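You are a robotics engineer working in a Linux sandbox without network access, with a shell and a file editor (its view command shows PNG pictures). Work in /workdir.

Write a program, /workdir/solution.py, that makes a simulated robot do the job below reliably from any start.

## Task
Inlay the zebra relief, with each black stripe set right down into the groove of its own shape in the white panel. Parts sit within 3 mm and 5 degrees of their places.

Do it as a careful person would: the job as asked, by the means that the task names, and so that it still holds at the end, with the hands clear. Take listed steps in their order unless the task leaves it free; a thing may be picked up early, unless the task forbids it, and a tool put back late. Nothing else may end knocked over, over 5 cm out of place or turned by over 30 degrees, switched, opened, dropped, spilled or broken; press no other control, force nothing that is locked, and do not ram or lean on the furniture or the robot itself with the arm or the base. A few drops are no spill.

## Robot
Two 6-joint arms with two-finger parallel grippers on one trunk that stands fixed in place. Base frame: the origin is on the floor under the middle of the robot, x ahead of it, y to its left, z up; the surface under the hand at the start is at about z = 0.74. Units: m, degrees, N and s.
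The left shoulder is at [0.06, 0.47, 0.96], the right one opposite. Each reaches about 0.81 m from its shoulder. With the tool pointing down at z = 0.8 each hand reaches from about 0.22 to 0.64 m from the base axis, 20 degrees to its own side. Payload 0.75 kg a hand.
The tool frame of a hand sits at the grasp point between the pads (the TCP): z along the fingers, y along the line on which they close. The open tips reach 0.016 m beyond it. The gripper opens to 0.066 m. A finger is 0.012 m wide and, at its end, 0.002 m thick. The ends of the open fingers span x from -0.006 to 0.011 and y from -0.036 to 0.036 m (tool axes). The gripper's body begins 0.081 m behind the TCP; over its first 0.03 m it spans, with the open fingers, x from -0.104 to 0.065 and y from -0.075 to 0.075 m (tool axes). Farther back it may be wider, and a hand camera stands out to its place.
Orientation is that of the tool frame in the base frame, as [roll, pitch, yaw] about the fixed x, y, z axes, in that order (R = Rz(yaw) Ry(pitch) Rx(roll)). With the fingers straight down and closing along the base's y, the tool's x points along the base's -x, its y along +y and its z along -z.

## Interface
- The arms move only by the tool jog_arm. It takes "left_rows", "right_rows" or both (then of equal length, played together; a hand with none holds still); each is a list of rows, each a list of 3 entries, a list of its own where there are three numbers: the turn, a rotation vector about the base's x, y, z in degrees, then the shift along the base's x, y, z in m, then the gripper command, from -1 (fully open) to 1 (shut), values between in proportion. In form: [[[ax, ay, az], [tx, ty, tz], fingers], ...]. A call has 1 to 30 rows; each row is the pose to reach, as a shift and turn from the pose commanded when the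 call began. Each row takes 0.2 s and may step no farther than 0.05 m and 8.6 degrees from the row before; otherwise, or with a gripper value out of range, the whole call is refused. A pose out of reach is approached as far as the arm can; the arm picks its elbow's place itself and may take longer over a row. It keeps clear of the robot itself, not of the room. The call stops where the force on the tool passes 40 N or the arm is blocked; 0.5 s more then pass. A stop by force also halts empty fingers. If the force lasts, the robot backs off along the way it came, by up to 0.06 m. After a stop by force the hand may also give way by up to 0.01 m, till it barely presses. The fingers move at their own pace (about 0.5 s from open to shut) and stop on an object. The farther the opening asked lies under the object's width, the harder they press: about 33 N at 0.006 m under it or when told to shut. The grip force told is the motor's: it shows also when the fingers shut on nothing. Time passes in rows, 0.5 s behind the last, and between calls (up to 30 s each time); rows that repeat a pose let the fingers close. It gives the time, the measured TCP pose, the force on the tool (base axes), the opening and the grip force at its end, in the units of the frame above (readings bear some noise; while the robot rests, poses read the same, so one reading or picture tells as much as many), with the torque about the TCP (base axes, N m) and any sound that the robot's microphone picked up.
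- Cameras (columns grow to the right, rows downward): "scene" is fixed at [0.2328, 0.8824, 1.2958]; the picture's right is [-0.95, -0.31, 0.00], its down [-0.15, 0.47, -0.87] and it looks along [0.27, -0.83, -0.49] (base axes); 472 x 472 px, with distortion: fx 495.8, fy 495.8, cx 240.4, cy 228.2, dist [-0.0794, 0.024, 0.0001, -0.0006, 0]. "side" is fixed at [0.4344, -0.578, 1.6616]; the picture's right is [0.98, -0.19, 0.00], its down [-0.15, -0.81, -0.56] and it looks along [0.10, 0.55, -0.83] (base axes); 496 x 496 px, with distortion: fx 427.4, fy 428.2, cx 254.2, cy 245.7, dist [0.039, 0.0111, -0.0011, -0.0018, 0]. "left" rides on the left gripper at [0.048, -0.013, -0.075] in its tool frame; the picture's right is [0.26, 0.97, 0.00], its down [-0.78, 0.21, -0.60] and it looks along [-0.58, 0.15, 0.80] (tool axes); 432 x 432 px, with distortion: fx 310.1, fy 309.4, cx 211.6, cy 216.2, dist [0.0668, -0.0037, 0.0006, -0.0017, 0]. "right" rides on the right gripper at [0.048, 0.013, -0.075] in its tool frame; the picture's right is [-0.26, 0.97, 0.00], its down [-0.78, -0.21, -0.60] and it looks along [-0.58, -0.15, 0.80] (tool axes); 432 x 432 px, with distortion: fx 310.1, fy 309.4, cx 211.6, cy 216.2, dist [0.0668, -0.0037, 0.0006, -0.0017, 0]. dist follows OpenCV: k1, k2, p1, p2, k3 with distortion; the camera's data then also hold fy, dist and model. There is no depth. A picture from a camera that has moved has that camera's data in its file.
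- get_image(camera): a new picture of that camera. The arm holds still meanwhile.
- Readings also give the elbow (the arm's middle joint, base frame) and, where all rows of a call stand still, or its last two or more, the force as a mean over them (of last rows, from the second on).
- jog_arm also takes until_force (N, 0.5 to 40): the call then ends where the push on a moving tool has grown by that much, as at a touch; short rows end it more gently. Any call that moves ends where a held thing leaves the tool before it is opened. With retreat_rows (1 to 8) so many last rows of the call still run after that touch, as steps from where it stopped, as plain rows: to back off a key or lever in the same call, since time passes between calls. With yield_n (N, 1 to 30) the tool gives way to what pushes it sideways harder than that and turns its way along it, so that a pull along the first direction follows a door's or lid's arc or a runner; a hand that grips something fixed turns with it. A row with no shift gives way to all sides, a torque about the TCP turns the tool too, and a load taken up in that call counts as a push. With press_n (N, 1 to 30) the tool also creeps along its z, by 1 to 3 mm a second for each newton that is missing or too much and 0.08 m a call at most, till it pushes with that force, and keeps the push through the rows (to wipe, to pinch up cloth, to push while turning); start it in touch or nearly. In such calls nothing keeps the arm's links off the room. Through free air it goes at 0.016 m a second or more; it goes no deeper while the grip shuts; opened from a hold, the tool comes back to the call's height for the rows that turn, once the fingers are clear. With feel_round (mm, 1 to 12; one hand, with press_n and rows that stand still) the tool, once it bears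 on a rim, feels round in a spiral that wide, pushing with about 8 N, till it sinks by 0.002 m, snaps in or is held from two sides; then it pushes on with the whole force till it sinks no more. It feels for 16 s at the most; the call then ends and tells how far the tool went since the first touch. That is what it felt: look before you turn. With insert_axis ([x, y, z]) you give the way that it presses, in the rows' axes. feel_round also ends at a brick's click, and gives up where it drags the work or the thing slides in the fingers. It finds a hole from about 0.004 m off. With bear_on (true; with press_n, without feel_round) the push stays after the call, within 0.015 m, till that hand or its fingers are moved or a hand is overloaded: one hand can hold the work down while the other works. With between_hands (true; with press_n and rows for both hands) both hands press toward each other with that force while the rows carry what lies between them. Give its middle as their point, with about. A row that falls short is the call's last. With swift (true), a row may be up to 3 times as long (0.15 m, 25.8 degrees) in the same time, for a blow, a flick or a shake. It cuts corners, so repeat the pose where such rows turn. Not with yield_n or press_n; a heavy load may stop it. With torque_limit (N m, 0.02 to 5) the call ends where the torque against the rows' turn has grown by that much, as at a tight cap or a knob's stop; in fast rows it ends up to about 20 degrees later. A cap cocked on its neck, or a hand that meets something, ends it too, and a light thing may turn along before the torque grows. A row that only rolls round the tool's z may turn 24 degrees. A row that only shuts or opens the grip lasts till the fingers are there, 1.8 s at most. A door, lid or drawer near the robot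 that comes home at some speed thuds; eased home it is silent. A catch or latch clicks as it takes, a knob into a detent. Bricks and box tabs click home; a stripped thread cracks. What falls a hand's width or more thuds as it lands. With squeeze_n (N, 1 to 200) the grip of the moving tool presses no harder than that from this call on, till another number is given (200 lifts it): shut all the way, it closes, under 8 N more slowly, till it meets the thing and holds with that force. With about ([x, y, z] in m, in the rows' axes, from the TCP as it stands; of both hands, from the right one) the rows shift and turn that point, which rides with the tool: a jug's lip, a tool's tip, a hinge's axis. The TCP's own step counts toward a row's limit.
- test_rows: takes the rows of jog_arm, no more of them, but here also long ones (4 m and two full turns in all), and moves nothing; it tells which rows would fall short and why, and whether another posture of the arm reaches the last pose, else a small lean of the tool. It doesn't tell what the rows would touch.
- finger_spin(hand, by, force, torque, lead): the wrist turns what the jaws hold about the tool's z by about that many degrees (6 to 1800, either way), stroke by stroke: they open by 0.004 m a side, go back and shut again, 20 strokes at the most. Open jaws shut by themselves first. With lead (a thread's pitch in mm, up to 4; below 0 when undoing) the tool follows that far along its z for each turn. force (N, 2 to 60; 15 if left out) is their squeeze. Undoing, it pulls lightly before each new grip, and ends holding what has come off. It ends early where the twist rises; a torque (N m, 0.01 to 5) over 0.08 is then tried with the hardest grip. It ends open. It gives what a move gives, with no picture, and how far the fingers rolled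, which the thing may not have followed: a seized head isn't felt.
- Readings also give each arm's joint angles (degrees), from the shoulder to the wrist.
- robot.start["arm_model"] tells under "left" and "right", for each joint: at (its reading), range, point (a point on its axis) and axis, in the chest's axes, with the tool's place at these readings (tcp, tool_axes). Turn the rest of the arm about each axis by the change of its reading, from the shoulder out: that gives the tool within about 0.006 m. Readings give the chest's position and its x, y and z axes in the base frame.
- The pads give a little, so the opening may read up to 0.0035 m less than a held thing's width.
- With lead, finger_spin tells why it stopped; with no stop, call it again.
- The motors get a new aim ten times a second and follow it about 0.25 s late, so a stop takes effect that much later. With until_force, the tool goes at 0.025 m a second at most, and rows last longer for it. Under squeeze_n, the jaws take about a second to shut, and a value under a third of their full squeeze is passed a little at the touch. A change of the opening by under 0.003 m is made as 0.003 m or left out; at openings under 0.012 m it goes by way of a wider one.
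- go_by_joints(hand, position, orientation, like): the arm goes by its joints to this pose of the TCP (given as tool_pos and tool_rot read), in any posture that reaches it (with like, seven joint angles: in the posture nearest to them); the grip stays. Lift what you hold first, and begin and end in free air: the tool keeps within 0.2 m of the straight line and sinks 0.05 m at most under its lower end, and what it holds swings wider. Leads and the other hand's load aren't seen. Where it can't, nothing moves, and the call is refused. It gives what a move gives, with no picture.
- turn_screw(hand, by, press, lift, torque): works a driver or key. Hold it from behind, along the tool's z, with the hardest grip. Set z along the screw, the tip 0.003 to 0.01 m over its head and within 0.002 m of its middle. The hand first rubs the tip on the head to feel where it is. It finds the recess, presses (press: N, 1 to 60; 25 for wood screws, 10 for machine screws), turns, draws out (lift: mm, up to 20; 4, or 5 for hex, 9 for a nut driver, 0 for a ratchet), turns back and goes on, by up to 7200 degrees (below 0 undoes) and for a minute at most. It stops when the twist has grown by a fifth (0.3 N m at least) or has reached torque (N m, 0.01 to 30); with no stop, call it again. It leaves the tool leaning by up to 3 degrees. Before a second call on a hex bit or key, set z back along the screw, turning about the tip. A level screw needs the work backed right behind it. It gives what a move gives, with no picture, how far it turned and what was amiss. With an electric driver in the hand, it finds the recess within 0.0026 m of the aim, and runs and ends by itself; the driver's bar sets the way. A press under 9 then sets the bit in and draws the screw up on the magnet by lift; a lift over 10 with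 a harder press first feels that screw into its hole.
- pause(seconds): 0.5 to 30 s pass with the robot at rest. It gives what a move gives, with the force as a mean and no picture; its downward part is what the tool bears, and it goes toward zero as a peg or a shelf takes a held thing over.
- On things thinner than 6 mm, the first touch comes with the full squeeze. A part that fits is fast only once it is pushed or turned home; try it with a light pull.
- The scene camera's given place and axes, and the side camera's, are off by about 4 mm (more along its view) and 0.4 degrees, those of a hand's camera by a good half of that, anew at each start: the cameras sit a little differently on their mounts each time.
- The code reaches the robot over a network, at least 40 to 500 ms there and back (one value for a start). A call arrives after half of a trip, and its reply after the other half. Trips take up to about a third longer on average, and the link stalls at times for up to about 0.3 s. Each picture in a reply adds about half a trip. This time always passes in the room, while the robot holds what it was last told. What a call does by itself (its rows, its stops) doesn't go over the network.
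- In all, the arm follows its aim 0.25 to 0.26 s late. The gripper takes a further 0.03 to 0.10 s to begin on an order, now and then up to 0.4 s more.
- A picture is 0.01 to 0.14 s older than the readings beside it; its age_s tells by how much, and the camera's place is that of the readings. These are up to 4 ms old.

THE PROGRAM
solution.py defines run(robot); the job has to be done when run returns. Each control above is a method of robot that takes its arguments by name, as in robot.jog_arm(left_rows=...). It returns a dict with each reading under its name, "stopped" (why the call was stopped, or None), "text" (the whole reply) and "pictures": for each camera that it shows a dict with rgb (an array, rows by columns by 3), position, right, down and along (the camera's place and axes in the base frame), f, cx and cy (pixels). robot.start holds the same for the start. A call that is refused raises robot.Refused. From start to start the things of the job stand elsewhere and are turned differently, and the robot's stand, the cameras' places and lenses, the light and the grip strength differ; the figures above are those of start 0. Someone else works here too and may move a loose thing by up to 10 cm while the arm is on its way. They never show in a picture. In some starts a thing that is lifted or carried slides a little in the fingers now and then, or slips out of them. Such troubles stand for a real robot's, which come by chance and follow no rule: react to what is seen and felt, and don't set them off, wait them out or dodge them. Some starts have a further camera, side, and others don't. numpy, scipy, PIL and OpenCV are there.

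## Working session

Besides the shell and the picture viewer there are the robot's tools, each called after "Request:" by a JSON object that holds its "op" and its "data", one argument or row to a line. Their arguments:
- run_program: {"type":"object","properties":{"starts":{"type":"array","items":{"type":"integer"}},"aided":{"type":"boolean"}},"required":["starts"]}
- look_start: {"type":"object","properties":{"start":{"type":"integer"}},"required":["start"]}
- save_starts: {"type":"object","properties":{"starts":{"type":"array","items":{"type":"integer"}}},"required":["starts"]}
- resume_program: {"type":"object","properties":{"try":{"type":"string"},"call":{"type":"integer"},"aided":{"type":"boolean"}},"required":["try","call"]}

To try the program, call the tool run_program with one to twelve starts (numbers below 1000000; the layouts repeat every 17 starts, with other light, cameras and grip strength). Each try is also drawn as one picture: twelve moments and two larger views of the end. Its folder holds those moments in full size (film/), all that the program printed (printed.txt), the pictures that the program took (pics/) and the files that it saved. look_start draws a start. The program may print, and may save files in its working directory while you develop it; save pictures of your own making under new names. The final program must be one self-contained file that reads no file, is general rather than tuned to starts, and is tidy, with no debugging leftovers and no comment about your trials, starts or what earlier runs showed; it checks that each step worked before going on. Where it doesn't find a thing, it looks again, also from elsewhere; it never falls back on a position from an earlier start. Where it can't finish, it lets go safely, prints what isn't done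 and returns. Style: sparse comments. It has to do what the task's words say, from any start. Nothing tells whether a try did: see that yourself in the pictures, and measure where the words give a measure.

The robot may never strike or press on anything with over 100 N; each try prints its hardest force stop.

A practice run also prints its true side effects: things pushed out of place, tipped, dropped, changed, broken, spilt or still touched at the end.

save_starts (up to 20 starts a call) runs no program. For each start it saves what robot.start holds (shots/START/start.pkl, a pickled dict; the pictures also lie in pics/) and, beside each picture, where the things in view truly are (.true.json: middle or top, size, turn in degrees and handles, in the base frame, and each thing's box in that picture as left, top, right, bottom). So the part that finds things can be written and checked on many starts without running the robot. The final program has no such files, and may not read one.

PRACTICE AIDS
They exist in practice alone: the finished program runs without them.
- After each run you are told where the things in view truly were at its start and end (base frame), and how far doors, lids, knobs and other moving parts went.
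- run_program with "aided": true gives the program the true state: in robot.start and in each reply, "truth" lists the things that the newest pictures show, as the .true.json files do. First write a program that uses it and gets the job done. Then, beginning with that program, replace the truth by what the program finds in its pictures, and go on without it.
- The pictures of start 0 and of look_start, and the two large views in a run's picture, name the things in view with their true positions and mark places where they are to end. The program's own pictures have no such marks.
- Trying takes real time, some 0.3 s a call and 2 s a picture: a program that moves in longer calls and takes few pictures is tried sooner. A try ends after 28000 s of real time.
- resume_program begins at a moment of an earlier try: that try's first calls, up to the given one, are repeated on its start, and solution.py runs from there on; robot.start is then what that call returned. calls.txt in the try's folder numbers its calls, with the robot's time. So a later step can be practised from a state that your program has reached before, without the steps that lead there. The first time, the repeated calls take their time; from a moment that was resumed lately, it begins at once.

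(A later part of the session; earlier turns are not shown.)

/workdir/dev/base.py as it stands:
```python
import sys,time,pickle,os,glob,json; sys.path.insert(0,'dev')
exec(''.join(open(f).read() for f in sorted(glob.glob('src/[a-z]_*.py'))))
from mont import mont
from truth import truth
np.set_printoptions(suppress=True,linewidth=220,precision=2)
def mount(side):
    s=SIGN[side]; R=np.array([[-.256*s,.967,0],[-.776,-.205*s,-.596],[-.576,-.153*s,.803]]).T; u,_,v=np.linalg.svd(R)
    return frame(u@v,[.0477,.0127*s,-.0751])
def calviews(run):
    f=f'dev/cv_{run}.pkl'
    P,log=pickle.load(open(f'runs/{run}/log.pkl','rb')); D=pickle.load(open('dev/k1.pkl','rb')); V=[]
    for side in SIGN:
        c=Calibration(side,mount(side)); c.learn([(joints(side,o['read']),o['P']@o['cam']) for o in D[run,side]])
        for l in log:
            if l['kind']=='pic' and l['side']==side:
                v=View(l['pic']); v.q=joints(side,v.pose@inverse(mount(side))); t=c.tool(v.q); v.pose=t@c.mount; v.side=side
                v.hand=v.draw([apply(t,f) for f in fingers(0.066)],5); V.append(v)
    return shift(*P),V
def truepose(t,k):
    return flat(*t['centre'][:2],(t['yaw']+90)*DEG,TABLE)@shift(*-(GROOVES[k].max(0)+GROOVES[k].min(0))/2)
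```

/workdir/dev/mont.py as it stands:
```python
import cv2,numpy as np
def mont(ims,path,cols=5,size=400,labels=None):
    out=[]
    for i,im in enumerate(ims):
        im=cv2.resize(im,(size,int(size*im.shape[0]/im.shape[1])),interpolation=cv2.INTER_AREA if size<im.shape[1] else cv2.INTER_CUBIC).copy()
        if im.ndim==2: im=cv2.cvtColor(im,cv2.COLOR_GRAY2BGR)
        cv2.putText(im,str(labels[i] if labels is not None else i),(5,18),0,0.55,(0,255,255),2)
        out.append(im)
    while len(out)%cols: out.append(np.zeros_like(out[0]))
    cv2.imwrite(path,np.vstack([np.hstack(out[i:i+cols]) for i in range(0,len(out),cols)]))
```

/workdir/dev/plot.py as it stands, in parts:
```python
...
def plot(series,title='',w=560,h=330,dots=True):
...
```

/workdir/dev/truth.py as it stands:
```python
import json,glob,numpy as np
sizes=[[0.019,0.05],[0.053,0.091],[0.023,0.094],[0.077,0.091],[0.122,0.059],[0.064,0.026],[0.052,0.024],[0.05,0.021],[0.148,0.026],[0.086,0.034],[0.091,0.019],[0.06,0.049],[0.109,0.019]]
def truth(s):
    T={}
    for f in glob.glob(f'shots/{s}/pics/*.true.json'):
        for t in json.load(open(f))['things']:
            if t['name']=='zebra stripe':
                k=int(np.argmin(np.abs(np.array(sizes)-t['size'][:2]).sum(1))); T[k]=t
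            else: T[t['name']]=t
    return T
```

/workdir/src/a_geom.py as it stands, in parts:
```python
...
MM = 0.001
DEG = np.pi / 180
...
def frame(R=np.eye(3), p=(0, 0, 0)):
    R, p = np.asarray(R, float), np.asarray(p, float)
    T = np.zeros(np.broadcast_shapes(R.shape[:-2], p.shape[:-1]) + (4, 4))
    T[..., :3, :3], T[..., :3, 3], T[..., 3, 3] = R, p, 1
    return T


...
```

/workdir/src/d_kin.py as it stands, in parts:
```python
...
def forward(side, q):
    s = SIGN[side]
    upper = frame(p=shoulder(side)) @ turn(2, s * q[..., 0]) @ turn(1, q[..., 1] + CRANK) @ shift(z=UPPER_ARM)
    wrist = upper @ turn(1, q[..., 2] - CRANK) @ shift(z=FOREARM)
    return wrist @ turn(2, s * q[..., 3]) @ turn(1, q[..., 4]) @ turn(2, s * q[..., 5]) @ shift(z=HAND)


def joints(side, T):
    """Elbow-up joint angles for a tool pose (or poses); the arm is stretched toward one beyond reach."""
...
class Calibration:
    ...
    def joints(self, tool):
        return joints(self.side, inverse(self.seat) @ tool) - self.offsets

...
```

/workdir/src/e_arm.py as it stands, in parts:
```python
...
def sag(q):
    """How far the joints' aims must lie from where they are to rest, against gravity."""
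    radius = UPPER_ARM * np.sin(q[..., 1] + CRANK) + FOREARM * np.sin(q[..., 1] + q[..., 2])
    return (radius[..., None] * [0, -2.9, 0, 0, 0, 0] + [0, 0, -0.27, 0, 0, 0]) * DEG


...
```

```bash
cd /workdir; grep -E "^[0-9] |hand |grasp|STOP|closed| at" runs/011_start3/printed.txt | cut -c1-200 | head -100; grep -n -A22 "None time_s" runs/011_start3/printed.txt | head -30 | cut -c1-300
```

```text
grasp 1.8243434956731326 [ 0.22  5.22 23.  ] 0.0
7 hover 61 0.8133333333333334 [-0.    0.04 -0.32 -0.07  0.14  0.1 ]
 at [ 0.24  0.74 -0.27 -2.03  1.87 -0.29]
 closed [ 0.14  0.44 -0.27 -1.23  1.78 -0.41] 0.0128 32.7
   hand 17 0.57 [ 0.03  0.05  0.06  0.27 -0.26 -0.03] panel 154 1.0 [ 0.02  0.02  0.04 -0.37  0.21 -0.11]
7 0 pre [ 0.68 -0.03 -1.05 10.84] touch [ 0.7   0.44 -1.49  3.93] end [-0.56 -0.48  1.19  0.74 -0.54  2.85] [15.4, -12.5, 0.1] 7.2 FAIL
   hand 19 0.63 [-0.14 -0.16  0.09 -0.31 -0.04  0.04] panel 156 1.0 [-0.03  0.03 -0.03 -0.03 -0.1   0.12]
7 1 pre [ 0.51 -1.89 -1.42 10.26] touch [ 0.51 -1.58 -1.64  4.57] end [-0.16 -0.06  0.91 -2.41 -0.97  4.18] [-1.3, -0.7, 12.7] 7.2 FAIL
   hand 17 0.57 [-0.05  0.03  0.24  0.13  0.11 -0.01] panel 148 0.99 [-0.05 -0.02  0.04 -0.05  0.22  0.09]
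7 2 pre [ 0.27  0.29 -1.74 12.35] touch [ 0.27  0.29 -1.74 12.35] end [-0.7  -1.88  0.74  1.09 -3.    0.66] [9.4, 0.0, 9.6] 17.8 OK
   hand 14 0.47 [-0.1  -0.08 -0.05 -0.42 -0.04  0.03] panel 8 0.06 [-0.55 -0.33  1.1   0.67 -0.83 -0.98]
7 0 pre [-1.14  1.5   0.66 10.29] touch [-1.12  2.84  0.27  5.12] end [-0.26 -0.67 -0.92  3.95  0.06  4.92] [12.7, -9.7, 1.5] 7.2 FAIL
   hand 24 0.8 [-0.11 -0.03  1.16 -0.16  0.34  0.02] panel 10 0.06 [-0.37 -0.82  1.96  2.24 -1.6  -1.51]
7 1 pre [-1.13  1.69  2.43  8.06] touch [-0.72  2.42  1.69  4.55] end [-0.24 -0.36 -0.72  2.72  1.55  4.25] [7.4, -5.1, 11.0] 7.0 FAIL
   hand 24 0.8 [-0.08  0.06  1.05 -0.16  0.5   0.  ] panel 11 0.07 [-0.57 -0.77  2.17  1.98 -1.18 -2.11]
7 2 pre [-0.74  1.19  2.23 10.07] touch [-0.74  1.19  2.23 10.07] end [-0.83 -0.59 -0.72 11.66  5.53  3.74] [-15.3, 13.3, 11.2] 13.4 FAIL
   hand 24 0.8 [-0.05 -0.06  0.73 -0.31  0.7   0.03] panel 9 0.07 [-0.4   0.24  1.26  1.62 -2.22  1.14]
7 0 pre [ 0.07 -1.54 -0.79 10.95] touch [0.29 0.09 0.14 3.55] end [-0.39 -0.43  0.68  0.85  0.6   3.65] [13.4, -10.6, 0.3] 7.2 FAIL
   hand 28 0.93 [-0.07  0.01  0.71 -0.26  0.67  0.02] panel 10 0.07 [ 0.27 -0.8   1.92  0.21 -3.    0.57]
7 1 pre [-0.12  0.52  1.08 10.94] touch [-0.02 -0.63 -0.01  3.56] end [-0.16 -0.15  0.07 -1.39 -0.19  3.57] [-5.7, 3.7, 9.8] 7.2 FAIL
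   hand 23 0.77 [-0.1  -0.09  0.64 -0.25  0.74  0.03] panel 14 0.08 [-0.74 -0.92  0.89 -2.43 -0.13 -2.06]
7 2 pre [ 0.08  0.78 -0.29 13.84] touch [ 0.08  0.78 -0.29 13.84] end [-0.72 -0.81  0.69 10.07  3.61  3.42] [-12.2, 12.8, 9.6] 13.2 FAIL
   hand 22 0.73 [-0.01 -0.14  0.26 -0.23  0.75  0.04] panel 7 0.05 [-0.31 -0.64  1.44  1.9  -0.52 -1.14]
7 0 pre [ 0.46 -0.72 -1.69  9.06] touch [ 0.47  1.37 -4.56  3.66] end [-0.47 -0.46  0.78  1.1  -4.8   3.65] [16.7, -12.7, 0.1] 7.0 FAIL
   hand 20 0.67 [-0.02 -0.16  0.62 -0.38  0.77  0.05] panel 10 0.07 [-0.41 -0.82  1.99  2.5  -0.86 -1.57]
7 1 pre [ 0.17  1.11 -2.38 11.04] touch [ 0.38  3.41 -3.95  3.54] end [-0.56 -0.57  0.48  4.92 -4.65  3.43] [-1.1, -0.1, 7.5] 7.2 FAIL
   hand 25 0.83 [-0.04  0.05  1.1  -0.28  0.68  0.01] panel 12 0.08 [ 1.56 -0.65  0.49 -0.22 -6.13  6.72]
7 2 pre [ 0.37  1.36  0.13 11.15] touch [ 0.37  1.36  0.13 11.15] end [-0.23 -0.68  0.58 10.82  2.32  3.21] [-12.1, 11.6, 9.1] 13.2 FAIL
   hand 20 0.67 [-0.04 -0.18  0.12 -0.29  0.84  0.05] panel 7 0.05 [-0.46 -0.7   1.87  1.99 -0.58 -1.55]
7 0 pre [ 0.16 -3.04 -3.62 10.78] touch [ 0.08 -1.11 -2.19  3.26] end [-0.36 -0.52  0.38  0.09 -2.06  3.44] [14.5, -11.7, -0.3] 7.2 FAIL
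   hand 20 0.67 [-0.05 -0.19  0.42 -0.38  0.86  0.06] panel 10 0.07 [-0.49 -0.72  1.75  2.12 -0.41 -1.81]
7 1 pre [ 0.57 -0.12 -0.66 11.45] touch [ 0.49 -0.49 -2.09  3.14] end [-0.44 -0.23  0.38 -2.13 -2.    3.07] [2.6, -2.9, 10.1] 7.2 FAIL
   hand 20 0.67 [-0.06 -0.17  0.42 -0.33  0.84  0.05] panel 11 0.07 [-0.08  0.13  1.85  2.58 -3.53  3.11]
7 2 pre [ 0.18 -0.44 -0.5  10.54] touch [ 0.18 -0.44 -0.5  10.54] end [ -0.54  -1.64   0.44 -11.77  -4.26  -0.01] [15.6, -11.3, 10.1] 17.8 OK
   hand 19 0.63 [-0.14 -0.02  0.43 -0.45  0.79  0.04] panel 15 0.1 [ 0.   -1.49  1.62  3.2   3.24 -1.47]
7 0 pre [ 0.45 -0.86 -1.66  7.01] touch [ 0.38  3.36 -3.45  3.91] end [-0.35 -0.93  0.29  3.77 -4.63  3.8 ] [13.2, -11.0, -2.2] 7.0 FAIL
   hand 21 0.7 [-0.14 -0.07  0.15 -0.05  0.64  0.03] panel 11 0.07 [-1.   -0.8   0.95 -4.07  3.27 -6.14]
7 1 pre [ 0.47  0.77 -2.49 10.76] touch [ 0.47  0.96 -2.37  3.66] end [-0.02 -0.23  0.47  1.18 -2.03  3.45] [-7.2, 4.3, 9.8] 7.2 FAIL
   hand 20 0.67 [-0.12 -0.12  0.2  -0.14  0.67  0.04] panel 11 0.06 [-1.86 -0.26  0.52 -3.48  3.28 -7.96]
7 2 pre [ 0.47 -0.14 -1.15 10.36] touch [ 0.47 -0.14 -1.15 10.36] end [-1.25 -1.39  0.23 -7.02 -5.53  3.03] [13.6, -15.5, 11.1] 11.4 FAIL
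grasp 2.8073470828154172 [-0.05 -9.   23.  ] 0.0
1 hover 119 0.937007874015748 [-0.06  0.04  0.18  0.82  0.4   0.24]
 at [ 0.19  0.11  0.15 -0.01  1.46 -0.99]
 closed [ 0.2   0.01  0.15  0.79  1.07 -1.3 ] 0.0124 32.8
   hand 42 0.79 [ 0.25 -0.05 -0.36  0.08 -0.2  -0.03] panel 19 0.15 [ 2.34  0.39  0.95 -2.28  0.43  6.18]
1 0 pre [-0.46 -1.11  0.22  9.34] touch [-0.25 -0.04 -0.    4.6 ] end [-0.21 -0.57 -0.35  1.9   0.61  4.97] [23.6, -15.9, 1.4] 7.0 FAIL
   hand 42 0.78 [ 0.21  0.33 -0.3  -0.11  0.03  0.06] panel 14 0.12 [-0.28  0.4   0.26 -0.12 -0.87  0.77]
1 1 pre [ 0.04 -0.07 -0.02 13.79] touch [ 0.05  1.46 -0.77  4.73] end [-0.26 -0.45  0.35  0.15 -0.21  4.57] [0.3, -0.6, 10.9] 7.4 FAIL
   hand 40 0.75 [ 0.15  0.21 -0.07  0.03  0.02  0.02] panel 19 0.16 [ 1.8  -0.51  1.44 -2.02  0.39  5.26]
1 2 pre [-0.35 -0.07  1.31 12.1 ] touch [-0.35 -0.07  1.31 12.1 ] end [-0.48 -1.64 -0.33  0.04 -3.03  4.43] [-1.5, 5.0, 9.9] 18.0 FAIL
   hand 30 0.56 [ 0.09  0.72 -0.13 -0.08  0.2   0.11] panel 21 0.23 [ 0.4   0.34  1.07 -5.7   0.23  4.37]
1 0 pre [ 0.54 -1.15  0.48  5.93] touch [ 0.44  3.43 -1.29  3.94] end [-0.7  -0.96  0.74  3.88 -0.6   4.34] [12.5, -10.9, 1.9] 6.8 FAIL
   hand 40 0.75 [ 0.11  0.52  0.03 -0.05  0.03  0.09] panel 18 0.15 [ 1.12  0.47  0.6  -1.21 -0.24  3.25]
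1 1 pre [ 0.44  0.72  0.57 13.94] touch [0.55 0.81 0.08 4.2 ] end [-0.32 -0.33  0.75 -0.46  0.35  4.27] [5.6, -4.3, 12.1] 7.4 FAIL
   hand 40 0.75 [0.09 0.38 0.27 0.14 0.02 0.04] panel 20 0.16 [ 0.09  0.97 -0.22  0.3  -1.19  0.89]
1 2 pre [-0.06  0.09  0.31 14.43] touch [-0.06  0.09  0.31 14.43] end [-1.14 -1.87  0.06 -6.82 -4.84  4.2 ] [21.6, -17.3, 9.3] 14.2 FAIL
   hand 38 0.69 [-0.01  0.81 -0.27 -0.05  0.13  0.14] panel 10 0.11 [-0.99 -0.   -0.47  2.05 -0.23 -1.11]
1 0 pre [-0.26  3.94  2.34  8.33] touch [-0.16  5.81  0.35  4.09] end [-0.5  -0.49 -0.06  5.32 -0.83  4.52] [18.6, -13.7, -2.1] 7.0 FAIL
   hand 40 0.74 [0.1  0.38 0.1  0.13 0.21 0.07] panel 26 0.2 [ 3.51  0.32  0.77 -2.55 -0.03  7.52]
1 1 pre [-0.06  0.56  0.81 14.31] touch [-0.06  2.24  1.29  4.05] end [-0.13 -0.28 -0.05  2.74  1.12  4.31] [-14.8, 7.7, 8.2] 7.4 FAIL
   hand 40 0.74 [0.18 0.21 0.16 0.19 0.08 0.06] panel 19 0.16 [ 0.37  0.69 -0.14 -0.04 -0.88  1.79]
1 2 pre [-0.16 -0.47  1.79 11.88] touch [-0.16 -0.47  1.79 11.88] end [-0.3  -0.96 -0.14  0.13 -2.09  4.12] [8.2, -1.7, 10.3] 17.8 FAIL
   hand 32 0.59 [0.11 0.61 0.08 0.11 0.09 0.09] panel 20 0.24 [ 0.57 -0.02  0.38 -1.12  0.14  2.85]
1 0 pre [-0.17  2.05  1.89 10.89] touch [-0.16  4.09  0.91  3.88] end [-0.51 -0.9  -0.15  4.79  1.18  4.18] [23.7, -17.4, 0.5] 7.2 FAIL
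   hand 39 0.72 [0.13 0.41 0.1  0.15 0.19 0.08] panel 19 0.15 [ 1.96  0.56  0.53  0.32 -1.23  2.44]
1 1 pre [ 0.04  0.15  0.89 12.22] touch [-0.35  2.78  0.86  4.15] end [-0.27 -0.45  0.05  2.59  0.37  4.06] [4.3, -2.0, 8.4] 7.2 FAIL
   hand 41 0.76 [0.09 0.33 0.29 0.21 0.21 0.06] panel 20 0.16 [ 0.84  0.75 -0.26 -0.21 -1.    1.93]
1 2 pre [ 0.04  2.85  0.38 14.99] touch [ 0.04  2.85  0.38 14.99] end [-1.03 -1.49  0.25 -4.39 -6.53  3.85] [23.1, -15.9, 10.2] 13.8 FAIL
   hand 27 0.49 [-0.    0.7  -0.12  0.01  0.25  0.12] panel 17 0.18 [ 0.8   0.22  0.47 -2.21 -0.26  2.73]
1 0 pre [-0.26  2.36 -4.01  8.06] touch [-0.06  2.07 -4.64  3.99] end [-0.52 -0.27  0.24  0.91 -4.02  4.34] [5.6, -5.5, -3.1] 6.9 FAIL
   hand 41 0.76 [0.1  0.44 0.2  0.19 0.21 0.09] panel 19 0.15 [ 1.38 -0.62  1.56 -2.13  0.36  4.87]
1 1 pre [-0.17  1.77 -2.91 13.42] touch [-0.26  2.04 -2.95  4.05] end [-0.38 -0.52  0.24  2.31 -3.95  3.94] [4.1, -2.8, 7.8] 7.4 FAIL
   hand 39 0.72 [0.07 0.44 0.15 0.18 0.15 0.09] panel 18 0.15 [-0.3   0.73 -0.12 -0.33 -0.59  0.92]
1 2 pre [-0.26  3.75 -2.37 14.69] touch [-0.26  3.75 -2.37 14.69] end [-1.5  -2.39 -0.16 -1.96 -9.37  3.59] [22.0, -16.8, 10.6] 14.2 FAIL
   hand 29 0.53 [-0.09  0.63 -0.35 -0.12  0.59  0.16] panel 12 0.13 [ 0.7   0.38 -1.05  0.55 -1.03  0.84]
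1 0 pre [ 0.75 -3.22  1.82  6.01] touch [ 0.85  1.17 -1.41  3.5 ] end [-0.69 -0.54  0.64  0.65 -2.58  3.78] [24.1, -17.7, -1.8] 6.7 FAIL
   hand 42 0.78 [0.07 0.51 0.1  0.13 0.21 0.12] panel 21 0.16 [ 0.86  0.58  0.2   0.67 -0.6   2.04]
1 1 pre [ 0.74  1.03 -1.58 15.07] touch [ 0.75  0.49 -1.61  3.6 ] end [-0.11 -0.39  0.95 -0.56 -1.26  3.8 ] [-16.7, 11.9, 8.1] 7.3 FAIL
   hand 41 0.76 [0.04 0.45 0.38 0.31 0.19 0.07] panel 18 0.15 [ 1.71 -0.65  1.53 -2.17  0.56  5.07]
1 2 pre [ 0.63  1.13 -1.17 14.91] touch [ 0.63  1.13 -1.17 14.91] end [-1.15 -1.67  1.05 -6.54 -6.26  3.11] [17.8, -14.8, 9.7] 14.1 FAIL
grasp 3.5889745911736064 [-3.55  7.59 24.02] 10.000000000000012
8 hover 105 0.8823529411764706 [-0.   -0.02 -0.02  0.21 -0.8  -0.02]
 at [ 0.1   0.05  0.18 -1.2   0.27 -1.97]
 closed [ 0.17 -0.07 -0.04 -0.39  0.58 -1.97] 0.012 33.2
   hand 14 0.47 [ 0.08 -0.07 -0.37 -0.21 -0.11 -0.01] panel 24 0.14 [-0.55  0.84  2.    4.07 -1.1  -6.52]
8 0 pre [-1.74  3.51 -4.97 14.39] touch [-1.07  3.99 -3.02  4.48] end [-0.9  -0.45 -1.25  3.9  -3.12  4.81] [23.8, -26.3, -0.4] 7.4 FAIL
   hand 14 0.45 [ 0.1  -0.08 -0.66 -0.25 -0.12 -0.01] panel 19 0.12 [-0.93  2.08  1.27  0.11  0.77  2.82]
8 1 pre [-1.28  1.5  -2.13 13.94] touch [-1.33  4.33 -2.74  4.49] end [-0.57 -0.18 -1.21  1.11 -3.58  4.58] [-22.4, 23.2, 5.0] 7.3 FAIL
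   hand 15 0.48 [ 0.18  0.07 -0.51 -0.13 -0.11  0.02] panel 28 0.16 [ 0.2   2.05 -0.02 -0.88  4.6   4.84]
8 2 pre [-1.1   2.28 -2.56 10.74] touch [-1.1   2.28 -2.56 10.74] end [-2.28 -1.02 -2.28  5.06 -5.34  4.36] [-9.6, 5.7, 7.9] 18.0 FAIL
   hand 13 0.41 [ 0.2  -0.07 -1.28 -0.39 -0.22 -0.01] panel 15 0.12 [-1.32  0.87  3.23  3.42 -3.53 -1.76]
8 0 pre [-0.21  0.37 -3.95 13.34] touch [-0.36 -0.99 -2.76  5.25] end [-0.25 -0.21 -0.5  -1.18 -2.59  4.74] [9.8, -11.5, -2.7] 7.3 FAIL
   hand 14 0.45 [ 0.11 -0.04 -0.74 -0.08 -0.14  0.  ] panel 17 0.1 [-0.68  1.02  0.01  0.39  2.23  0.98]
8 1 pre [-0.26 -0.97 -1.28 10.33] touch [-0.29  0.43 -3.98  4.08] end [-0.67 -0.68 -0.29  0.03 -3.34  3.97] [20.1, -23.6, 7.6] 7.2 FAIL
   hand 14 0.45 [ 0.11 -0.04 -0.8  -0.07 -0.13  0.  ] panel 21 0.12 [ 0.16  0.42  1.7   3.5  -0.41 -5.92]
8 2 pre [-0.   -1.81  0.29 10.91] touch [-0.   -1.81  0.29 10.91] end [-1.84 -0.57 -1.68  5.82  2.03  3.73] [7.6, -10.1, 12.4] 18.1 FAIL
   hand 14 0.45 [ 0.14 -0.08 -0.99 -0.29 -0.15 -0.01] panel 17 0.11 [ 0.46  0.9   1.32  2.09 -0.22 -2.78]
8 0 pre [0.41 1.97 2.39 7.78] touch [ 0.1   4.36 -0.6   3.66] end [-1.17 -0.76  0.23  4.81 -3.33  4.01] [15.3, -18.3, -1.4] 7.0 FAIL
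   hand 14 0.45 [ 0.13 -0.06 -0.87 -0.22 -0.14 -0.  ] panel 19 0.13 [-0.72  2.02  0.95 -0.23  0.5   2.05]
8 1 pre [0.14 0.77 2.53 9.49] touch [0.04 1.24 1.7  3.52] end [-0.23 -0.02  0.46  1.34  0.46  3.23] [21.1, -22.2, 9.2] 7.0 FAIL
11:      None time_s: 95.0
12-time_s: 95.0
13-left_tool_pos: [0.4676, 0.159, 0.7802]
14-left_tool_rot: [-176.7, -2.2, -75.1]
15-left_wrist_force: [9.4, 0.0, 9.6]
16-left_mean force: [1.43, 0.35, 10.64]
17-left_wrist_torque: [0.01, -0.05, -0.02]
18-left_gripper_width: 0.0128
19-left_gripper_force: 33.1
20-left_joint angles: [37.9, 42.5, 0.0, 80.1, -1.6, 53.6, 143.6]
21-left_elbow: [0.255, 0.319, 1.1409]
22-right_tool_pos: [0.2774, -0.4205, 1.0001]
23-right_tool_rot: [-179.8, 0.5, 180.0]
24-right_wrist_force: [0.5, 0.4, -0.6]
25-right_mean force: [0.95, 0.26, -0.21]
26-right_wrist_torque: [0.02, 0.03, 0.01]
27-right_gripper_width: 0.0659
28-right_gripper_force: 0.2
29-right_joint angles: [13.1, -25.0, 0.0, 126.0, -0.3, 78.6, 13.2]
30-right_elbow: [-0.011, -0.4871, 1.257]
31-left joints allow a turn about the tool's z of: [320.0, -30.0]
32-the left tool went since the first touch: [-0.0006, 0.0001, -0.0033]
33-chest position: [-0.0001, 0.0, 0.9598]
--
41:      None time_s: 134.9
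42-7 2 pre [-0.74  1.19  2.23 10.07] touch [-0.74  1.19  2.23 10.07] end [-0.83 -0.59 -0.72 11.66  5.53  3.74] [-15.3, 13.3, 11.2] 13.4 FAIL
43-   hand 24 0.8 [-0.05 -0.06  0.73 -0.31  0.7   0.03] panel 9 0.07 [-0.4   0.24  1.26  1.62 -2.22  1.14]
44-7 0 pre [ 0.07 -1.54 -0.79 10.95] touch [0.29 0.09 0.14 3.55] end [-0.39 -0.43  0.68  0.85  0.6   3.65] [13.4, -10.6, 0.3] 7.2 FAIL
45-   hand 28 0.93 [-0.07  0.01  0.71 -0.26  0.67  0.02] panel 10 0.07 [ 0.27 -0.8   1.92  0.21 -3.    0.57]
46-7 1 pre [-0.12  0.52  1.08 10.94] touch [-0.02 -0.63 -0.01  3.56] end [-0.16 -0.15  0.07 -1.39 -0.19  3.57] [-5.7, 3.7, 9.8] 7.2 FAIL
```

View /workdir/runs/011_start3/film.png

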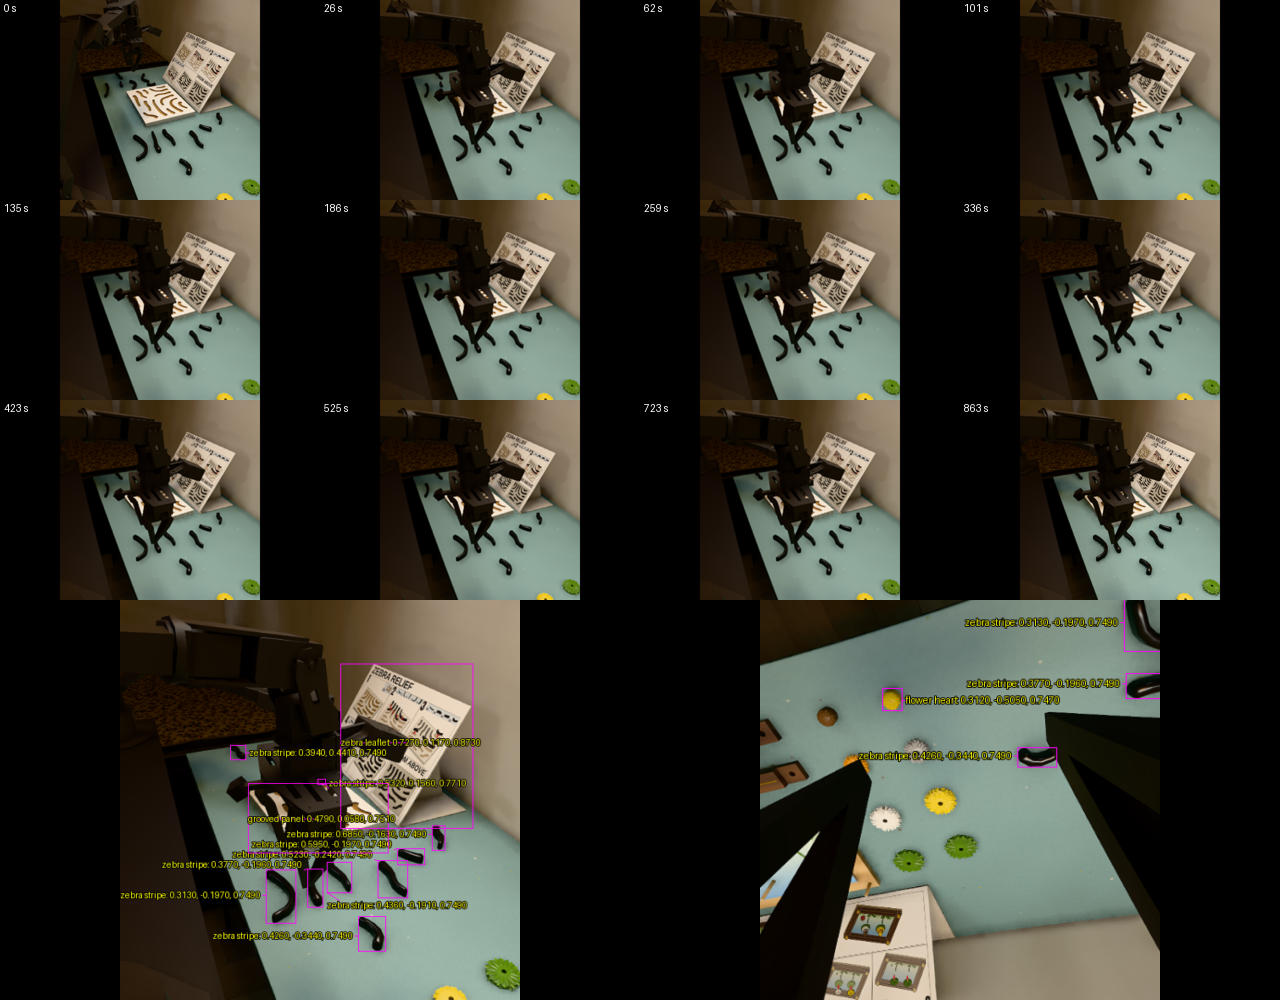

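```bash
cd /workdir && ls -l --time-style=full-iso runs/011_start3/ runs/011_start3/pics | awk '{print $7,$9}' | cut -c1-8,19- | grep -v json | tr '\n' ' ' | cut -c1-1500; echo; head -60 runs/011_start3/calls.txt | cut -c1-150; tail -2 runs/010_start3/calls.txt | cut -c1-150; ls dev; sed -n '/^def run/,$p' runs/009_start3/solution.py
```

```text
    00:00:00 calls.txt 21:02:05 film 00:00:00 film.png 21:01:29 log.pkl 21:01:29 pics 21:01:20 printed.txt 20:33:20 solution.py       00:00:00 000_left.png 00:00:00 000_right.png 00:00:00 000_scene.png 00:00:00 000_side.png 00:00:00 004_left.png 00:00:00 006_left.png 00:00:00 009_left.png 00:00:00 012_left.png 00:00:00 015_left.png 00:00:00 017_left.png 00:00:00 022_left.png 00:00:00 032_left.png 00:00:00 039_left.png 00:00:00 047_left.png 00:00:00 053_left.png 00:00:00 061_left.png 00:00:00 069_left.png 00:00:00 075_left.png 00:00:00 082_left.png 00:00:00 089_left.png 00:00:00 095_left.png 00:00:00 102_left.png 00:00:00 109_left.png 00:00:00 115_left.png 00:00:00 122_left.png 00:00:00 129_left.png 00:00:00 135_left.png 00:00:00 141_left.png 00:00:00 148_left.png 00:00:00 152_left.png 00:00:00 156_left.png 00:00:00 159_left.png 00:00:00 167_left.png 00:00:00 173_left.png 00:00:00 180_left.png 00:00:00 186_left.png 00:00:00 192_left.png 00:00:00 199_left.png 00:00:00 205_left.png 00:00:00 211_left.png 00:00:00 218_left.png 00:00:00 224_left.png 00:00:00 230_left.png 00:00:00 236_left.png 00:00:00 242_left.png 00:00:00 249_left.png 00:00:00 255_left.png 00:00:00 261_left.png 00:00:00 267_left.png 00:00:00 273_left.png 00:00:00 277_left.png 00:00:00 281_left.png 00:00:00 284_left.png 00:00:00 292_left.png 00:00:00 299_left.png 00:00:00 305_left.png 00:00:00 311_left.png 00:00:00 317_left.png 00:00:00 323_left.png 00:00:00 329_left.png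 00:00:00 335_left.png 00:00:00 341_left.png 

1 3.6 s jog_arm
2 6.8 s jog_arm
3 6.8 s get_image
4 10.1 s jog_arm
5 10.2 s get_image
6 14.6 s jog_arm
7 14.7 s get_image
8 21.0 s jog_arm
9 21.1 s get_image
10 26.2 s jog_arm
11 26.3 s get_image
12 31.0 s jog_arm
13 31.1 s get_image
14 32.1 s jog_arm
15 38.5 s jog_arm
16 38.6 s get_image
17 39.7 s jog_arm
18 40.9 s jog_arm
19 42.3 s jog_arm
20 43.3 s jog_arm
21 44.8 s jog_arm
22 51.4 s jog_arm
23 52.8 s jog_arm
24 52.9 s get_image
25 54.6 s jog_arm
26 56.4 s jog_arm
27 61.8 s jog_arm
28 63.1 s jog_arm
29 64.1 s jog_arm
30 64.2 s get_image
31 65.9 s jog_arm
32 67.7 s jog_arm
33 73.1 s jog_arm
34 74.5 s jog_arm
35 75.4 s jog_arm
36 75.5 s get_image
37 77.2 s jog_arm
38 95.0 s jog_arm
39 96.3 s jog_arm
40 97.5 s jog_arm
41 97.6 s get_image
42 99.1 s jog_arm
43 100.9 s jog_arm
44 106.3 s jog_arm
45 107.7 s jog_arm
46 108.7 s jog_arm
47 108.7 s get_image
48 110.4 s jog_arm
49 112.0 s jog_arm
50 117.4 s jog_arm
51 118.8 s jog_arm
52 119.7 s jog_arm
53 119.8 s get_image
54 121.5 s jog_arm
55 134.9 s jog_arm
56 136.3 s jog_arm
57 137.4 s jog_arm
58 137.5 s get_image
59 138.8 s jog_arm
60 140.6 s jog_arm
143 200.1 s jog_arm
144 200.2 s get_image
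base.py
c1.pkl
c1.py
c2.py
f1.py
g1.py
h1.py
k1.pkl
k1.py
k2.py
kin.py
l1.py
l2.py
l3.py
lay.py
m1.py
m2.pkl
m2.py
m3.pkl
m3.py
m4.pkl
m4.py
m5.pkl
m5.py
mont.py
mv.py
plot.py
poly.pkl
reach.py
rect0.npy
s1.py
s2.py
sh1.pkl
sh1.py
sh2.pkl
sh2.py
truth.py
v10.py
vis0.py
x2.py
x3.py
x4.py
def run(robot):
    P=shift(*[t['centre'] for t in robot.start['truth'] if 'panel' in t['name']][0])@shift(z=.011)
    A={k:Arm(robot,k) for k in SIGN}; park=lambda k:downward([.28,-.42*SIGN[k],1.0],0)
    A['right'].go(park('right')); a=A['left']; calibrate(a,P)
    rng=np.random.default_rng(0); out=[]
    for trial in range(12):
        T=downward([rng.uniform(.38,.46),rng.uniform(.06,.2),.81],rng.uniform(-150,90)*DEG)
        mode=trial%3
        a.go(shift(z=.03)@T); a.go(shift(z=.008)@T,8*MM); print('trial',trial,'mode',mode,(a.q/DEG).round(),err(a,shift(z=.008)@T))
        for h in (5,3,2,2,2,2,2,0,-2,-4):
            G=shift(z=h*MM)@T; aims=a.aims_for([a.model.joints(G)])
            if mode==1: aims=[aims[0]-np.array([0,.6,0,0,0,0])*DEG*np.sign((aims[0]-a.q-sag(a.q))[1])]+aims
            if mode==2: aims=[aims[0]+np.array([0,0,0,0,0,1.5])*DEG]+aims
            q0,a0=a.q,a.aim
            a.send(aims); e=err(a,G); out.append((trial,mode,h,e,q0,a0,aims[-1],a.q,a.reply)); print('   ',h,e,(a.q-a.model.joints(G))/DEG)
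    pickle.dump(out,open('log.pkl','wb'))
```

```bash
cd /workdir && for r in runs/*; do echo $r $(ls -l --time-style=full-iso $r | awk '{print substr($7,1,8),$9}' | grep -E "solution|log.pkl|film$|printed") $(tail -1 $r/calls.txt | cut -c1-20) pics $(grep -c get_image $r/calls.txt); done; head -50 runs/009_start3/printed.txt
```

```text
runs/002_start7 pics
runs/003_start7 19:23:43 film 19:23:36 log.pkl 19:23:35 printed.txt 19:21:31 solution.py 96 97.8 s jog_arm pics 46
runs/004_start7 19:30:33 film 19:30:22 log.pkl 19:30:22 printed.txt 19:26:54 solution.py 138 150.7 s jog_arm pics 64
runs/006_start7 19:42:13 film 19:41:58 log.pkl 19:41:57 printed.txt 19:41:24 solution.py 27 26.6 s get_image pics 7
runs/007_start7 19:50:26 film 19:50:09 log.pkl 19:44:12 printed.txt 19:44:06 solution.py 386 330.7 s jog_arm pics 0
runs/008_start3 20:05:50 film 20:05:34 log.pkl 20:00:35 printed.txt 20:00:34 solution.py 183 203.1 s jog_arm pics 90
runs/008_start7 20:05:40 film 20:05:25 log.pkl 20:00:35 printed.txt 20:00:34 solution.py 183 203.5 s jog_arm pics 90
runs/009_start3 20:19:46 film 20:19:33 log.pkl 20:19:33 printed.txt 20:15:35 solution.py 159 216.6 s jog_arm pics 6
runs/010_start3 20:27:12 film 20:26:53 log.pkl 20:26:02 printed.txt 20:21:58 solution.py 144 200.2 s get_imag pics 47
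runs/011_start3 21:02:05 film 21:01:29 log.pkl 21:01:20 printed.txt 20:33:20 solution.py 357 862.7 s get_imag pics 69
left 1061 1.0 [ -1.35  -0.88  -2.59  -7.94 -18.59   7.48] pos err [-0.12 -0.21 -1.9 ]
    0.0010434536816180187
left 553 1.0 [ 0.07  0.16  0.1   0.72  2.64 -0.41] pos err [ 0.02 -0.17  0.82]
    0.007884007528493027
left 917 0.99 [ 0.09 -0.05  0.04  0.13 -0.53 -0.29] pos err [0.14 0.77 0.17]
    0.11839340205930639
left 856 1.0 [ 0.05  0.    0.02 -0.39  0.9  -0.28] pos err [-0.04 -1.28 -1.01]
    0.14662565047919815
left 478 1.0 [ 0.03  0.11  0.03  0.27 -0.6   0.13] pos err [0.5  0.08 0.5 ]
    0.2391503518652832
left 657 1.0 [0.02 0.04 0.01 0.09 0.16 0.2 ] pos err [ 0.51 -0.64 -0.12]
    0.25760763477531823
skip [  44.     31.46   86.41    6.33   39.08 -171.05]
[-0.17  0.02  0.14  0.52  1.22  2.26  0.03  0.    0.01  5.03  0.74  1.48  0.01  0.13 -0.02 -0.99  1.52  1.75]
trial 0 mode 0 [ 46.  43.  71.  -1.  65. -97.] [ 0.28 -0.14 -0.29  0.21  1.3   0.26]
    5 [-0.06  0.48  0.22 -1.11  0.28 -1.11] [-0.08  0.11  0.03  0.42  0.15 -0.04]
    3 [-0.05 -0.03  0.32  0.5   0.6   0.26] [-0.09 -0.08  0.09  0.02 -0.07  0.22]
    2 [ 0.21 -0.2  -0.08  0.02 -0.26 -0.75] [ 0.13  0.11 -0.06 -0.32 -0.05  0.19]
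    2 [ 0.1   0.1  -0.28 -1.09 -0.38 -0.73] [ 0.11  0.07  0.03  0.    0.05 -0.17]
    2 [-0.02  0.26 -0.08 -0.6   0.5  -0.92] [-0.07  0.04  0.11  0.22  0.01 -0.24]
    2 [-0.13 -0.09  0.12  0.71 -0.09  0.05] [-0.06 -0.   -0.01  0.04 -0.15  0.04]
    2 [ 0.07 -0.18  0.12  1.01 -0.08  1.45] [-0.   -0.03 -0.24 -0.2   0.19  0.2 ]
    0 [-0.06 -0.02 -0.18  0.11  0.01  1.56] [-0.02 -0.17 -0.    0.03  0.11 -0.21]
    -2 [-0.37 -0.27 -0.08  0.11 -0.47  1.33] [ 0.   -0.35  0.39  0.08 -0.5  -0.11]
    -4 [ 0.16  0.02 -0.17 -0.79  1.04 -2.12] [ 0.02  0.03  0.39 -0.11 -0.29 -0.1 ]
trial 1 mode 1 [ 43.  28.  99.  -0.  52. 110.] [ 0.11  0.23  0.1  -0.97  1.6  -1.86]
    5 [ 0.13  0.    0.1  -0.06  1.72 -1.37] [-0.12  0.02  0.29 -0.11 -0.23  0.05]
    3 [-0.04 -0.15  0.1  -0.03 -1.25 -0.49] [ 0.16  0.11 -0.09 -0.09 -0.16  0.31]
    2 [-0.05  0.08  0.1  -1.14 -0.56 -0.58] [ 0.11  0.01  0.12  0.12 -0.11  0.14]
    2 [-0.12  0.   -0.5   1.94 -0.19  1.81] [-0.2  -0.02 -0.4   0.11  0.34 -0.76]
    2 [ 0.07 -0.41  0.1   1.66 -0.14  0.09] [ 0.01  0.05 -0.12 -0.42 -0.19  0.37]
    2 [ 0.34  0.24  0.3  -0.66  0.93  0.15] [ 0.01  0.03 -0.09 -0.11  0.47  0.38]
    2 [-0.16  0.13 -0.2  -0.85 -0.38 -0.68] [ 0.02  0.02  0.13  0.25 -0.16 -0.33]
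    0 [ 0.06 -0.19  0.2   0.36  0.55 -0.29] [-0.01 -0.03  0.13 -0.21 -0.2   0.33]
    -2 [-0.54 -0.26 -0.19  1.26 -2.26  1.58] [ 0.   -0.1  -0.19  0.28 -0.26 -0.36]
    -4 [ 0.03  0.04 -0.19 -0.54  0.36 -1.37] [ 0.01  0.09  0.16  0.   -0.2  -0.18]
trial 2 mode 2 [40. 35. 86. -1. 58. 18.] [ 0.02 -0.05 -0.16  0.93  0.02  0.35]
    5 [-0.    0.39  0.34 -1.08  0.11 -0.11] [-0.03  0.04 -0.04  0.3   0.3   0.15]
    3 [ 0.1   0.13 -0.05  0.13  0.63  0.17] [-0.07  0.03 -0.09  0.01  0.23 -0.13]
    2 [ 0.2  -0.23  0.26 -0.35  0.08 -1.65] [ 0.14  0.09  0.2  -0.35 -0.34  0.59]
    2 [-0.08  0.21 -0.15 -1.67 -0.36 -1.43] [ 0.08  0.04  0.25  0.23 -0.18 -0.2 ]
    2 [-0.09 -0.11  0.35  1.13  0.53  1.64] [-0.14 -0.17 -0.06 -0.    0.08  0.21]
    2 [-0.16 -0.52 -0.15  2.94 -0.84  1.81] [-0.06 -0.01 -0.39 -0.25 -0.1  -0.08]
    2 [ 0.04 -0.06  0.25 -0.16 -0.74 -0.25] [ 0.11  0.07 -0.08 -0.08 -0.01  0.4 ]
    0 [-0.08  0.21 -0.05 -1.17 -0.45 -1.03] [ 0.05  0.07  0.1   0.23 -0.06 -0.12]
    -2 [-0.05 -0.02  0.25  0.63  0.25 -0.34] [-0.08  0.06 -0.03  0.03 -0.08  0.15]
    -4 [-0.14 -0.2  -0.34  0.43  0.37 -0.16] [-0.06 -0.11  0.24 -0.03 -0.38 -0.39]
trial 3 mode 0 [  37.   37.   82.   -1.   60. -115.] [ 0.1   0.02 -0.27  0.2   0.61  0.35]
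    5 [-0.12  0.01 -0.07  0.21 -0.38  0.14] [-0.02  0.02 -0.06  0.12 -0.02 -0.15]
    3 [-0.07 -0.08 -0.06  0.11 -0.07 -0.26] [-0.01 -0.01  0.09  0.01 -0.18 -0.08]tail: cannot open 'runs/002_start7/calls.txt' for reading: No such file or directory
grep: runs/002_start7/calls.txt: No such file or directory
```

```bash
cd /workdir && cat > dev/s3.py <<'EOF'
from base import *
from plot import plot,grid as pgrid
out=pickle.load(open('runs/009_start3/log.pkl','rb'))
ims=[]
for j in range(6):
    ser=[]
    for tr in range(12):
        o=[x for x in out if x[0]==tr]
        if o[0][1]!=0: continue
        C=forward('left',o[0][5]); A=[];Q=[];D=[]
        for _,m,h,e,q0,a0,a1,q1,r in o:
            T0,T1=forward('left',a0),forward('left',a1)
            C=frame(T1[:3,:3]@T0[:3,:3].T@C[:3,:3],C[:3,3]+(T1-T0)[:3,3]); A.append(joints('left',C)); Q.append(q1); D.append(q1-q0)
        A,Q,D=np.array(A),np.array(Q),np.array(D)
        L=(A-Q-sag(Q))/DEG
        ser.append((D[:,j]/DEG,L[:,j]))
        if j==0:
            print('trial',tr); print(np.c_[L,D/DEG])
    ims.append(plot(ser,f'joint {j}: residual lead vs move'))
pgrid(ims,'view/t.png')
EOF
python dev/s3.py
```

```text
trial 0
[[-0.04  0.99  0.1  -0.25 -0.4   0.23 -0.08  0.48 -0.    0.74 -0.29  0.12]
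 [ 0.23  1.07  0.31 -0.27 -0.33  0.01 -0.01 -0.    0.14 -0.4  -0.48  0.26]
 [ 0.1   0.96 -0.09  0.05 -0.29 -0.34  0.22  0.28 -0.11 -0.34 -0.1  -0.03]
 [-0.16 -1.3   0.34  0.06 -0.09 -0.17 -0.02 -0.05  0.08  0.32  0.09 -0.35]
 [-0.09 -1.34  0.01 -0.17 -0.34  0.29 -0.18 -0.02  0.08  0.22 -0.04 -0.07]
 [ 0.16 -1.33 -0.41 -0.32 -0.19  0.24  0.01 -0.04 -0.12 -0.19 -0.16  0.28]
 [ 0.19 -1.27 -0.12 -0.12 -0.03 -0.12  0.06 -0.03 -0.23 -0.23  0.34  0.15]
 [ 0.21  1.    0.42 -0.   -0.46  0.07 -0.02  0.05  0.31  0.23 -0.33 -0.41]
 [ 0.21  1.35  0.03 -0.19  0.03  0.35  0.02  0.    0.46  0.05 -0.86  0.1 ]
 [ 0.19  1.32 -0.76 -0.23  0.33  0.45  0.02  0.57  0.06 -0.19 -0.04  0.01]]
trial 3
[[ 0.05  1.08  0.46  0.05 -0.23  0.34  0.02  0.33  0.08  0.19 -0.55  0.13]
 [ 0.12  1.1   0.38 -0.18 -0.06  0.41  0.02  0.17  0.22 -0.11 -0.42  0.07]
 [ 0.13  1.06 -0.05 -0.15  0.22  0.46  0.01  0.15 -0.05 -0.05 -0.02  0.03]
 [ 0.16  0.19 -0.11 -0.15 -0.08  0.42 -0.04 -0.   -0.    0.17  0.4   0.08]
 [ 0.17 -0.64 -0.05 -0.03 -0.23  0.07  0.03 -0.01 -0.08 -0.28 -0.35  0.17]
 [ 0.09 -1.12  0.39  0.16 -0.15 -0.24  0.08 -0.04  0.05  0.15 -0.06  0.1 ]
 [-0.13 -0.72  0.37  0.07 -0.08  0.14 -0.06  0.    0.04  0.09  0.31 -0.7 ]
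 [-0.08  1.27  0.4  -0.03 -0.17  0.18 -0.07  0.01  0.04 -0.24 -0.58  0.34]
 [ 0.15  1.05  0.47 -0.02 -0.3   0.3  -0.01  0.63  0.    0.34 -0.07 -0.08]
 [ 0.19  0.57  0.48 -0.15 -0.54  0.17  0.03 -0.03  0.11 -0.22 -0.16  0.25]]
trial 6
[[-0.15  1.11  0.31 -0.13 -0.08  0.26 -0.07  0.44  0.13 -0.22 -0.7   0.34]
 [-0.17  0.9   0.09  0.05 -0.01  0.21  0.01  0.42  0.02 -0.03 -0.34  0.12]
 [-0.16 -1.37  0.07  0.31  0.1  -0.34 -0.02 -0.03 -0.03 -0.04  0.26  0.3 ]
 [-0.11 -1.19  0.06  0.09  0.06 -0.39 -0.03 -0.26  0.25  0.33 -0.45 -0.3 ]
 [ 0.01  1.09 -0.53  0.22  0.5  -0.4   0.03  0.08 -0.11 -0.47  0.06 -0.03]
 [ 0.06  1.15 -0.63  0.33  0.74 -0.28 -0.02  0.04 -0.01  0.23  0.   -0.14]
 [ 0.13  1.07 -0.51 -0.01  0.33  0.07  0.01  0.14 -0.22  0.36  0.65  0.03]
 [ 0.11  1.05  0.43 -0.12 -0.14 -0.    0.04  0.22  0.04 -0.23 -0.3   0.16]
 [ 0.05  0.86  0.57 -0.1  -0.51 -0.19 -0.01  0.28  0.07 -0.13 -0.27 -0.14]
 [ 0.02  0.85  0.39  0.01 -0.23  0.15  0.01  0.03  0.38 -0.02 -0.92 -0.08]]
trial 9
[[ 0.27  1.35 -0.04 -0.43  0.1   0.58  0.02  0.35  0.85 -0.02 -0.78 -0.06]
 [ 0.21  1.12 -0.55 -0.08  0.32 -0.03  0.2   0.69 -0.23 -0.61  0.02  1.  ]
 [ 0.05 -1.22 -0.27 -0.25 -0.16  0.21 -0.09  0.   -0.4   0.51  0.12 -0.84]
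 [ 0.15 -1.33  0.37 -0.27 -0.08  0.24 -0.   -0.04  0.16 -0.32 -0.28  0.35]
 [ 0.17 -1.39  0.43  0.01  0.15 -0.18  0.07 -0.05  0.06  0.06  0.34  0.04]
 [ 0.   -1.42  0.45 -0.06 -0.33 -0.27  0.02 -0.03  0.04  0.16  0.   -0.06]
 [ 0.01 -1.44  0.49 -0.29 -0.39  0.25 -0.14 -0.01 -0.02 -0.05 -0.19 -0.62]
 [ 0.25  0.96  0.21 -0.1  -0.26  0.1   0.04 -0.05  0.42 -0.26 -0.45  0.67]
 [ 0.24  1.06 -0.41  0.11 -0.4  -0.09  0.05  0.31 -0.11  0.08 -0.12 -0.19]
 [ 0.19  0.89 -0.15  0.11 -0.66  0.15  0.03  0.48 -0.33  0.15  0.   -0.05]]
```

```bash
cd /workdir && sed -n '/^def run/,$p' runs/007_start7/solution.py | head -60; cat dev/s2.py | head -40
```

```text
def run(robot):
    import io,contextlib
    log=[]; out=[]
    L=Arm(robot,'left',log); R=Arm(robot,'right',log)
    R.go([0.30,-0.35,1.0],tool(0))
    L.go([0.45,0.09,0.83],tool(-10,0),0.5)
    q0=L.q.copy()
    with contextlib.redirect_stdout(io.StringIO()):
      for j in range(6):
        st=np.radians([0.08,0.2,0.2,0.15,0.15,0.15][j])
        for k in list(range(1,13))+list(range(11,-13,-1))+list(range(-11,1)):
            q=q0.copy(); q[j]+=k*st
            L.play([q]); out.append(('j',j,q,L.last))
      p0,R0=fk('left',q0)
      for j in range(3):
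        for k in list(range(1,17))+list(range(15,-1,-1)):
            p=p0.copy(); p[j]-=k*0.0007*(1 if j<2 else 2)
            L.play([ik('left',p,R0)]); out.append(('c',j,L.q,L.last))
    pickle.dump(out,open('log.pkl','wb'))
from base import *
P,V=calviews('008_start3'); T=truth(3)
X={k:truepose(T[k],k)@shift(*STRIPES[k].centre) for k in range(13)}
S=STRIPES[0]; print((S.faces[0]*(S.points-[0,0,.009])).sum(1).mean())
ims=[]; data=[]
for k in range(13):
    vs=[v for v in V if v.inside(v.project(X[k][:3,3]),10) and 0.05<apply(inverse(v.pose),X[k][None,:3,3])[0,2]<0.22 and not v.at(v.hand,v.project(X[k][:3,3]))]
    if len(vs)<3: continue
    hid=[v.hand|v.draw(np.vstack([STRIPES[j].solids(X[j]) for j in X if j!=k]),3) for v in vs]
    t=time.time(); f=Fit(STRIPES[k],vs,X[k],spread(.2,3,3,.3),np.array([2,1.5,1,.7])*MM,hid)
    print(k,len(vs),f.count,'%.2f %.2f'%(f.share,np.median(f.misses)),untwist(inverse(X[k])@f.pose)/([DEG]*3+[MM]*3),'%.2f'%(time.time()-t))
    data.append((k,vs,hid,f.pose))
    for v in sorted(vs,key=lambda v:norm(v.pose[:3,3]-X[k][:3,3]))[:2]:
        uv=v.project(apply(f.pose,STRIPES[k].outline(v,f.pose)[0])); c=(uv.max(0)+uv.min(0))/2; r=np.ptp(uv,axis=0).max()/2+10; z=200/r
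        im=cv2.warpAffine((255*(v.rgb[:,:,::-1]/255)**.6).astype(np.uint8),np.array([[z,0,200-z*c[0]],[0,z,200-z*c[1]]]),(400,400),flags=cv2.INTER_CUBIC)
        for u in (uv-c)*z+200: cv2.circle(im,tuple(np.round(u).astype(int)),1,(0,255,255),-1)
        ims.append(im)
mont(ims[:16],'view/t.png',4,400)
```

```bash
cd /workdir && cat > dev/s4.py <<'EOF'
from base import *
from plot import plot,grid as pgrid
out=pickle.load(open('runs/007_start7/log.pkl','rb'))
def rq(r): return joints('left',frame(Rotation.from_euler('xyz',r['left_tool_rot'],degrees=True).as_matrix(),r['left_tool_pos']))
ims=[]
for j in range(6):
    o=[x for x in out if x[0]=='j' and x[1]==j]; A=np.array([x[2] for x in o]); Q=np.array([rq(x[3]) for x in o]); n=np.arange(len(o))
    ims.append(plot([(n,(A[:,j]-A[-1,j])/DEG),(n,(Q[:,j]-Q[:,j].mean())/DEG)]+[(n,(Q[:,i]-Q[0,i])/DEG) for i in range(6) if i!=j and i in(1,2,4)],f'joint {j}',w=640,h=420))
for j in range(3):
    o=[x for x in out if x[0]=='c' and x[1]==j]; Q=np.array([x[3]['left_tool_pos'] for x in o]); n=np.arange(len(o))
    ims.append(plot([(n,(Q[:,i]-Q[0,i])/MM) for i in range(3)],f'cart {j}',w=640,h=420))
pgrid(ims,'view/t.png')
EOF
python dev/s4.py
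```

```text
(no output)
```

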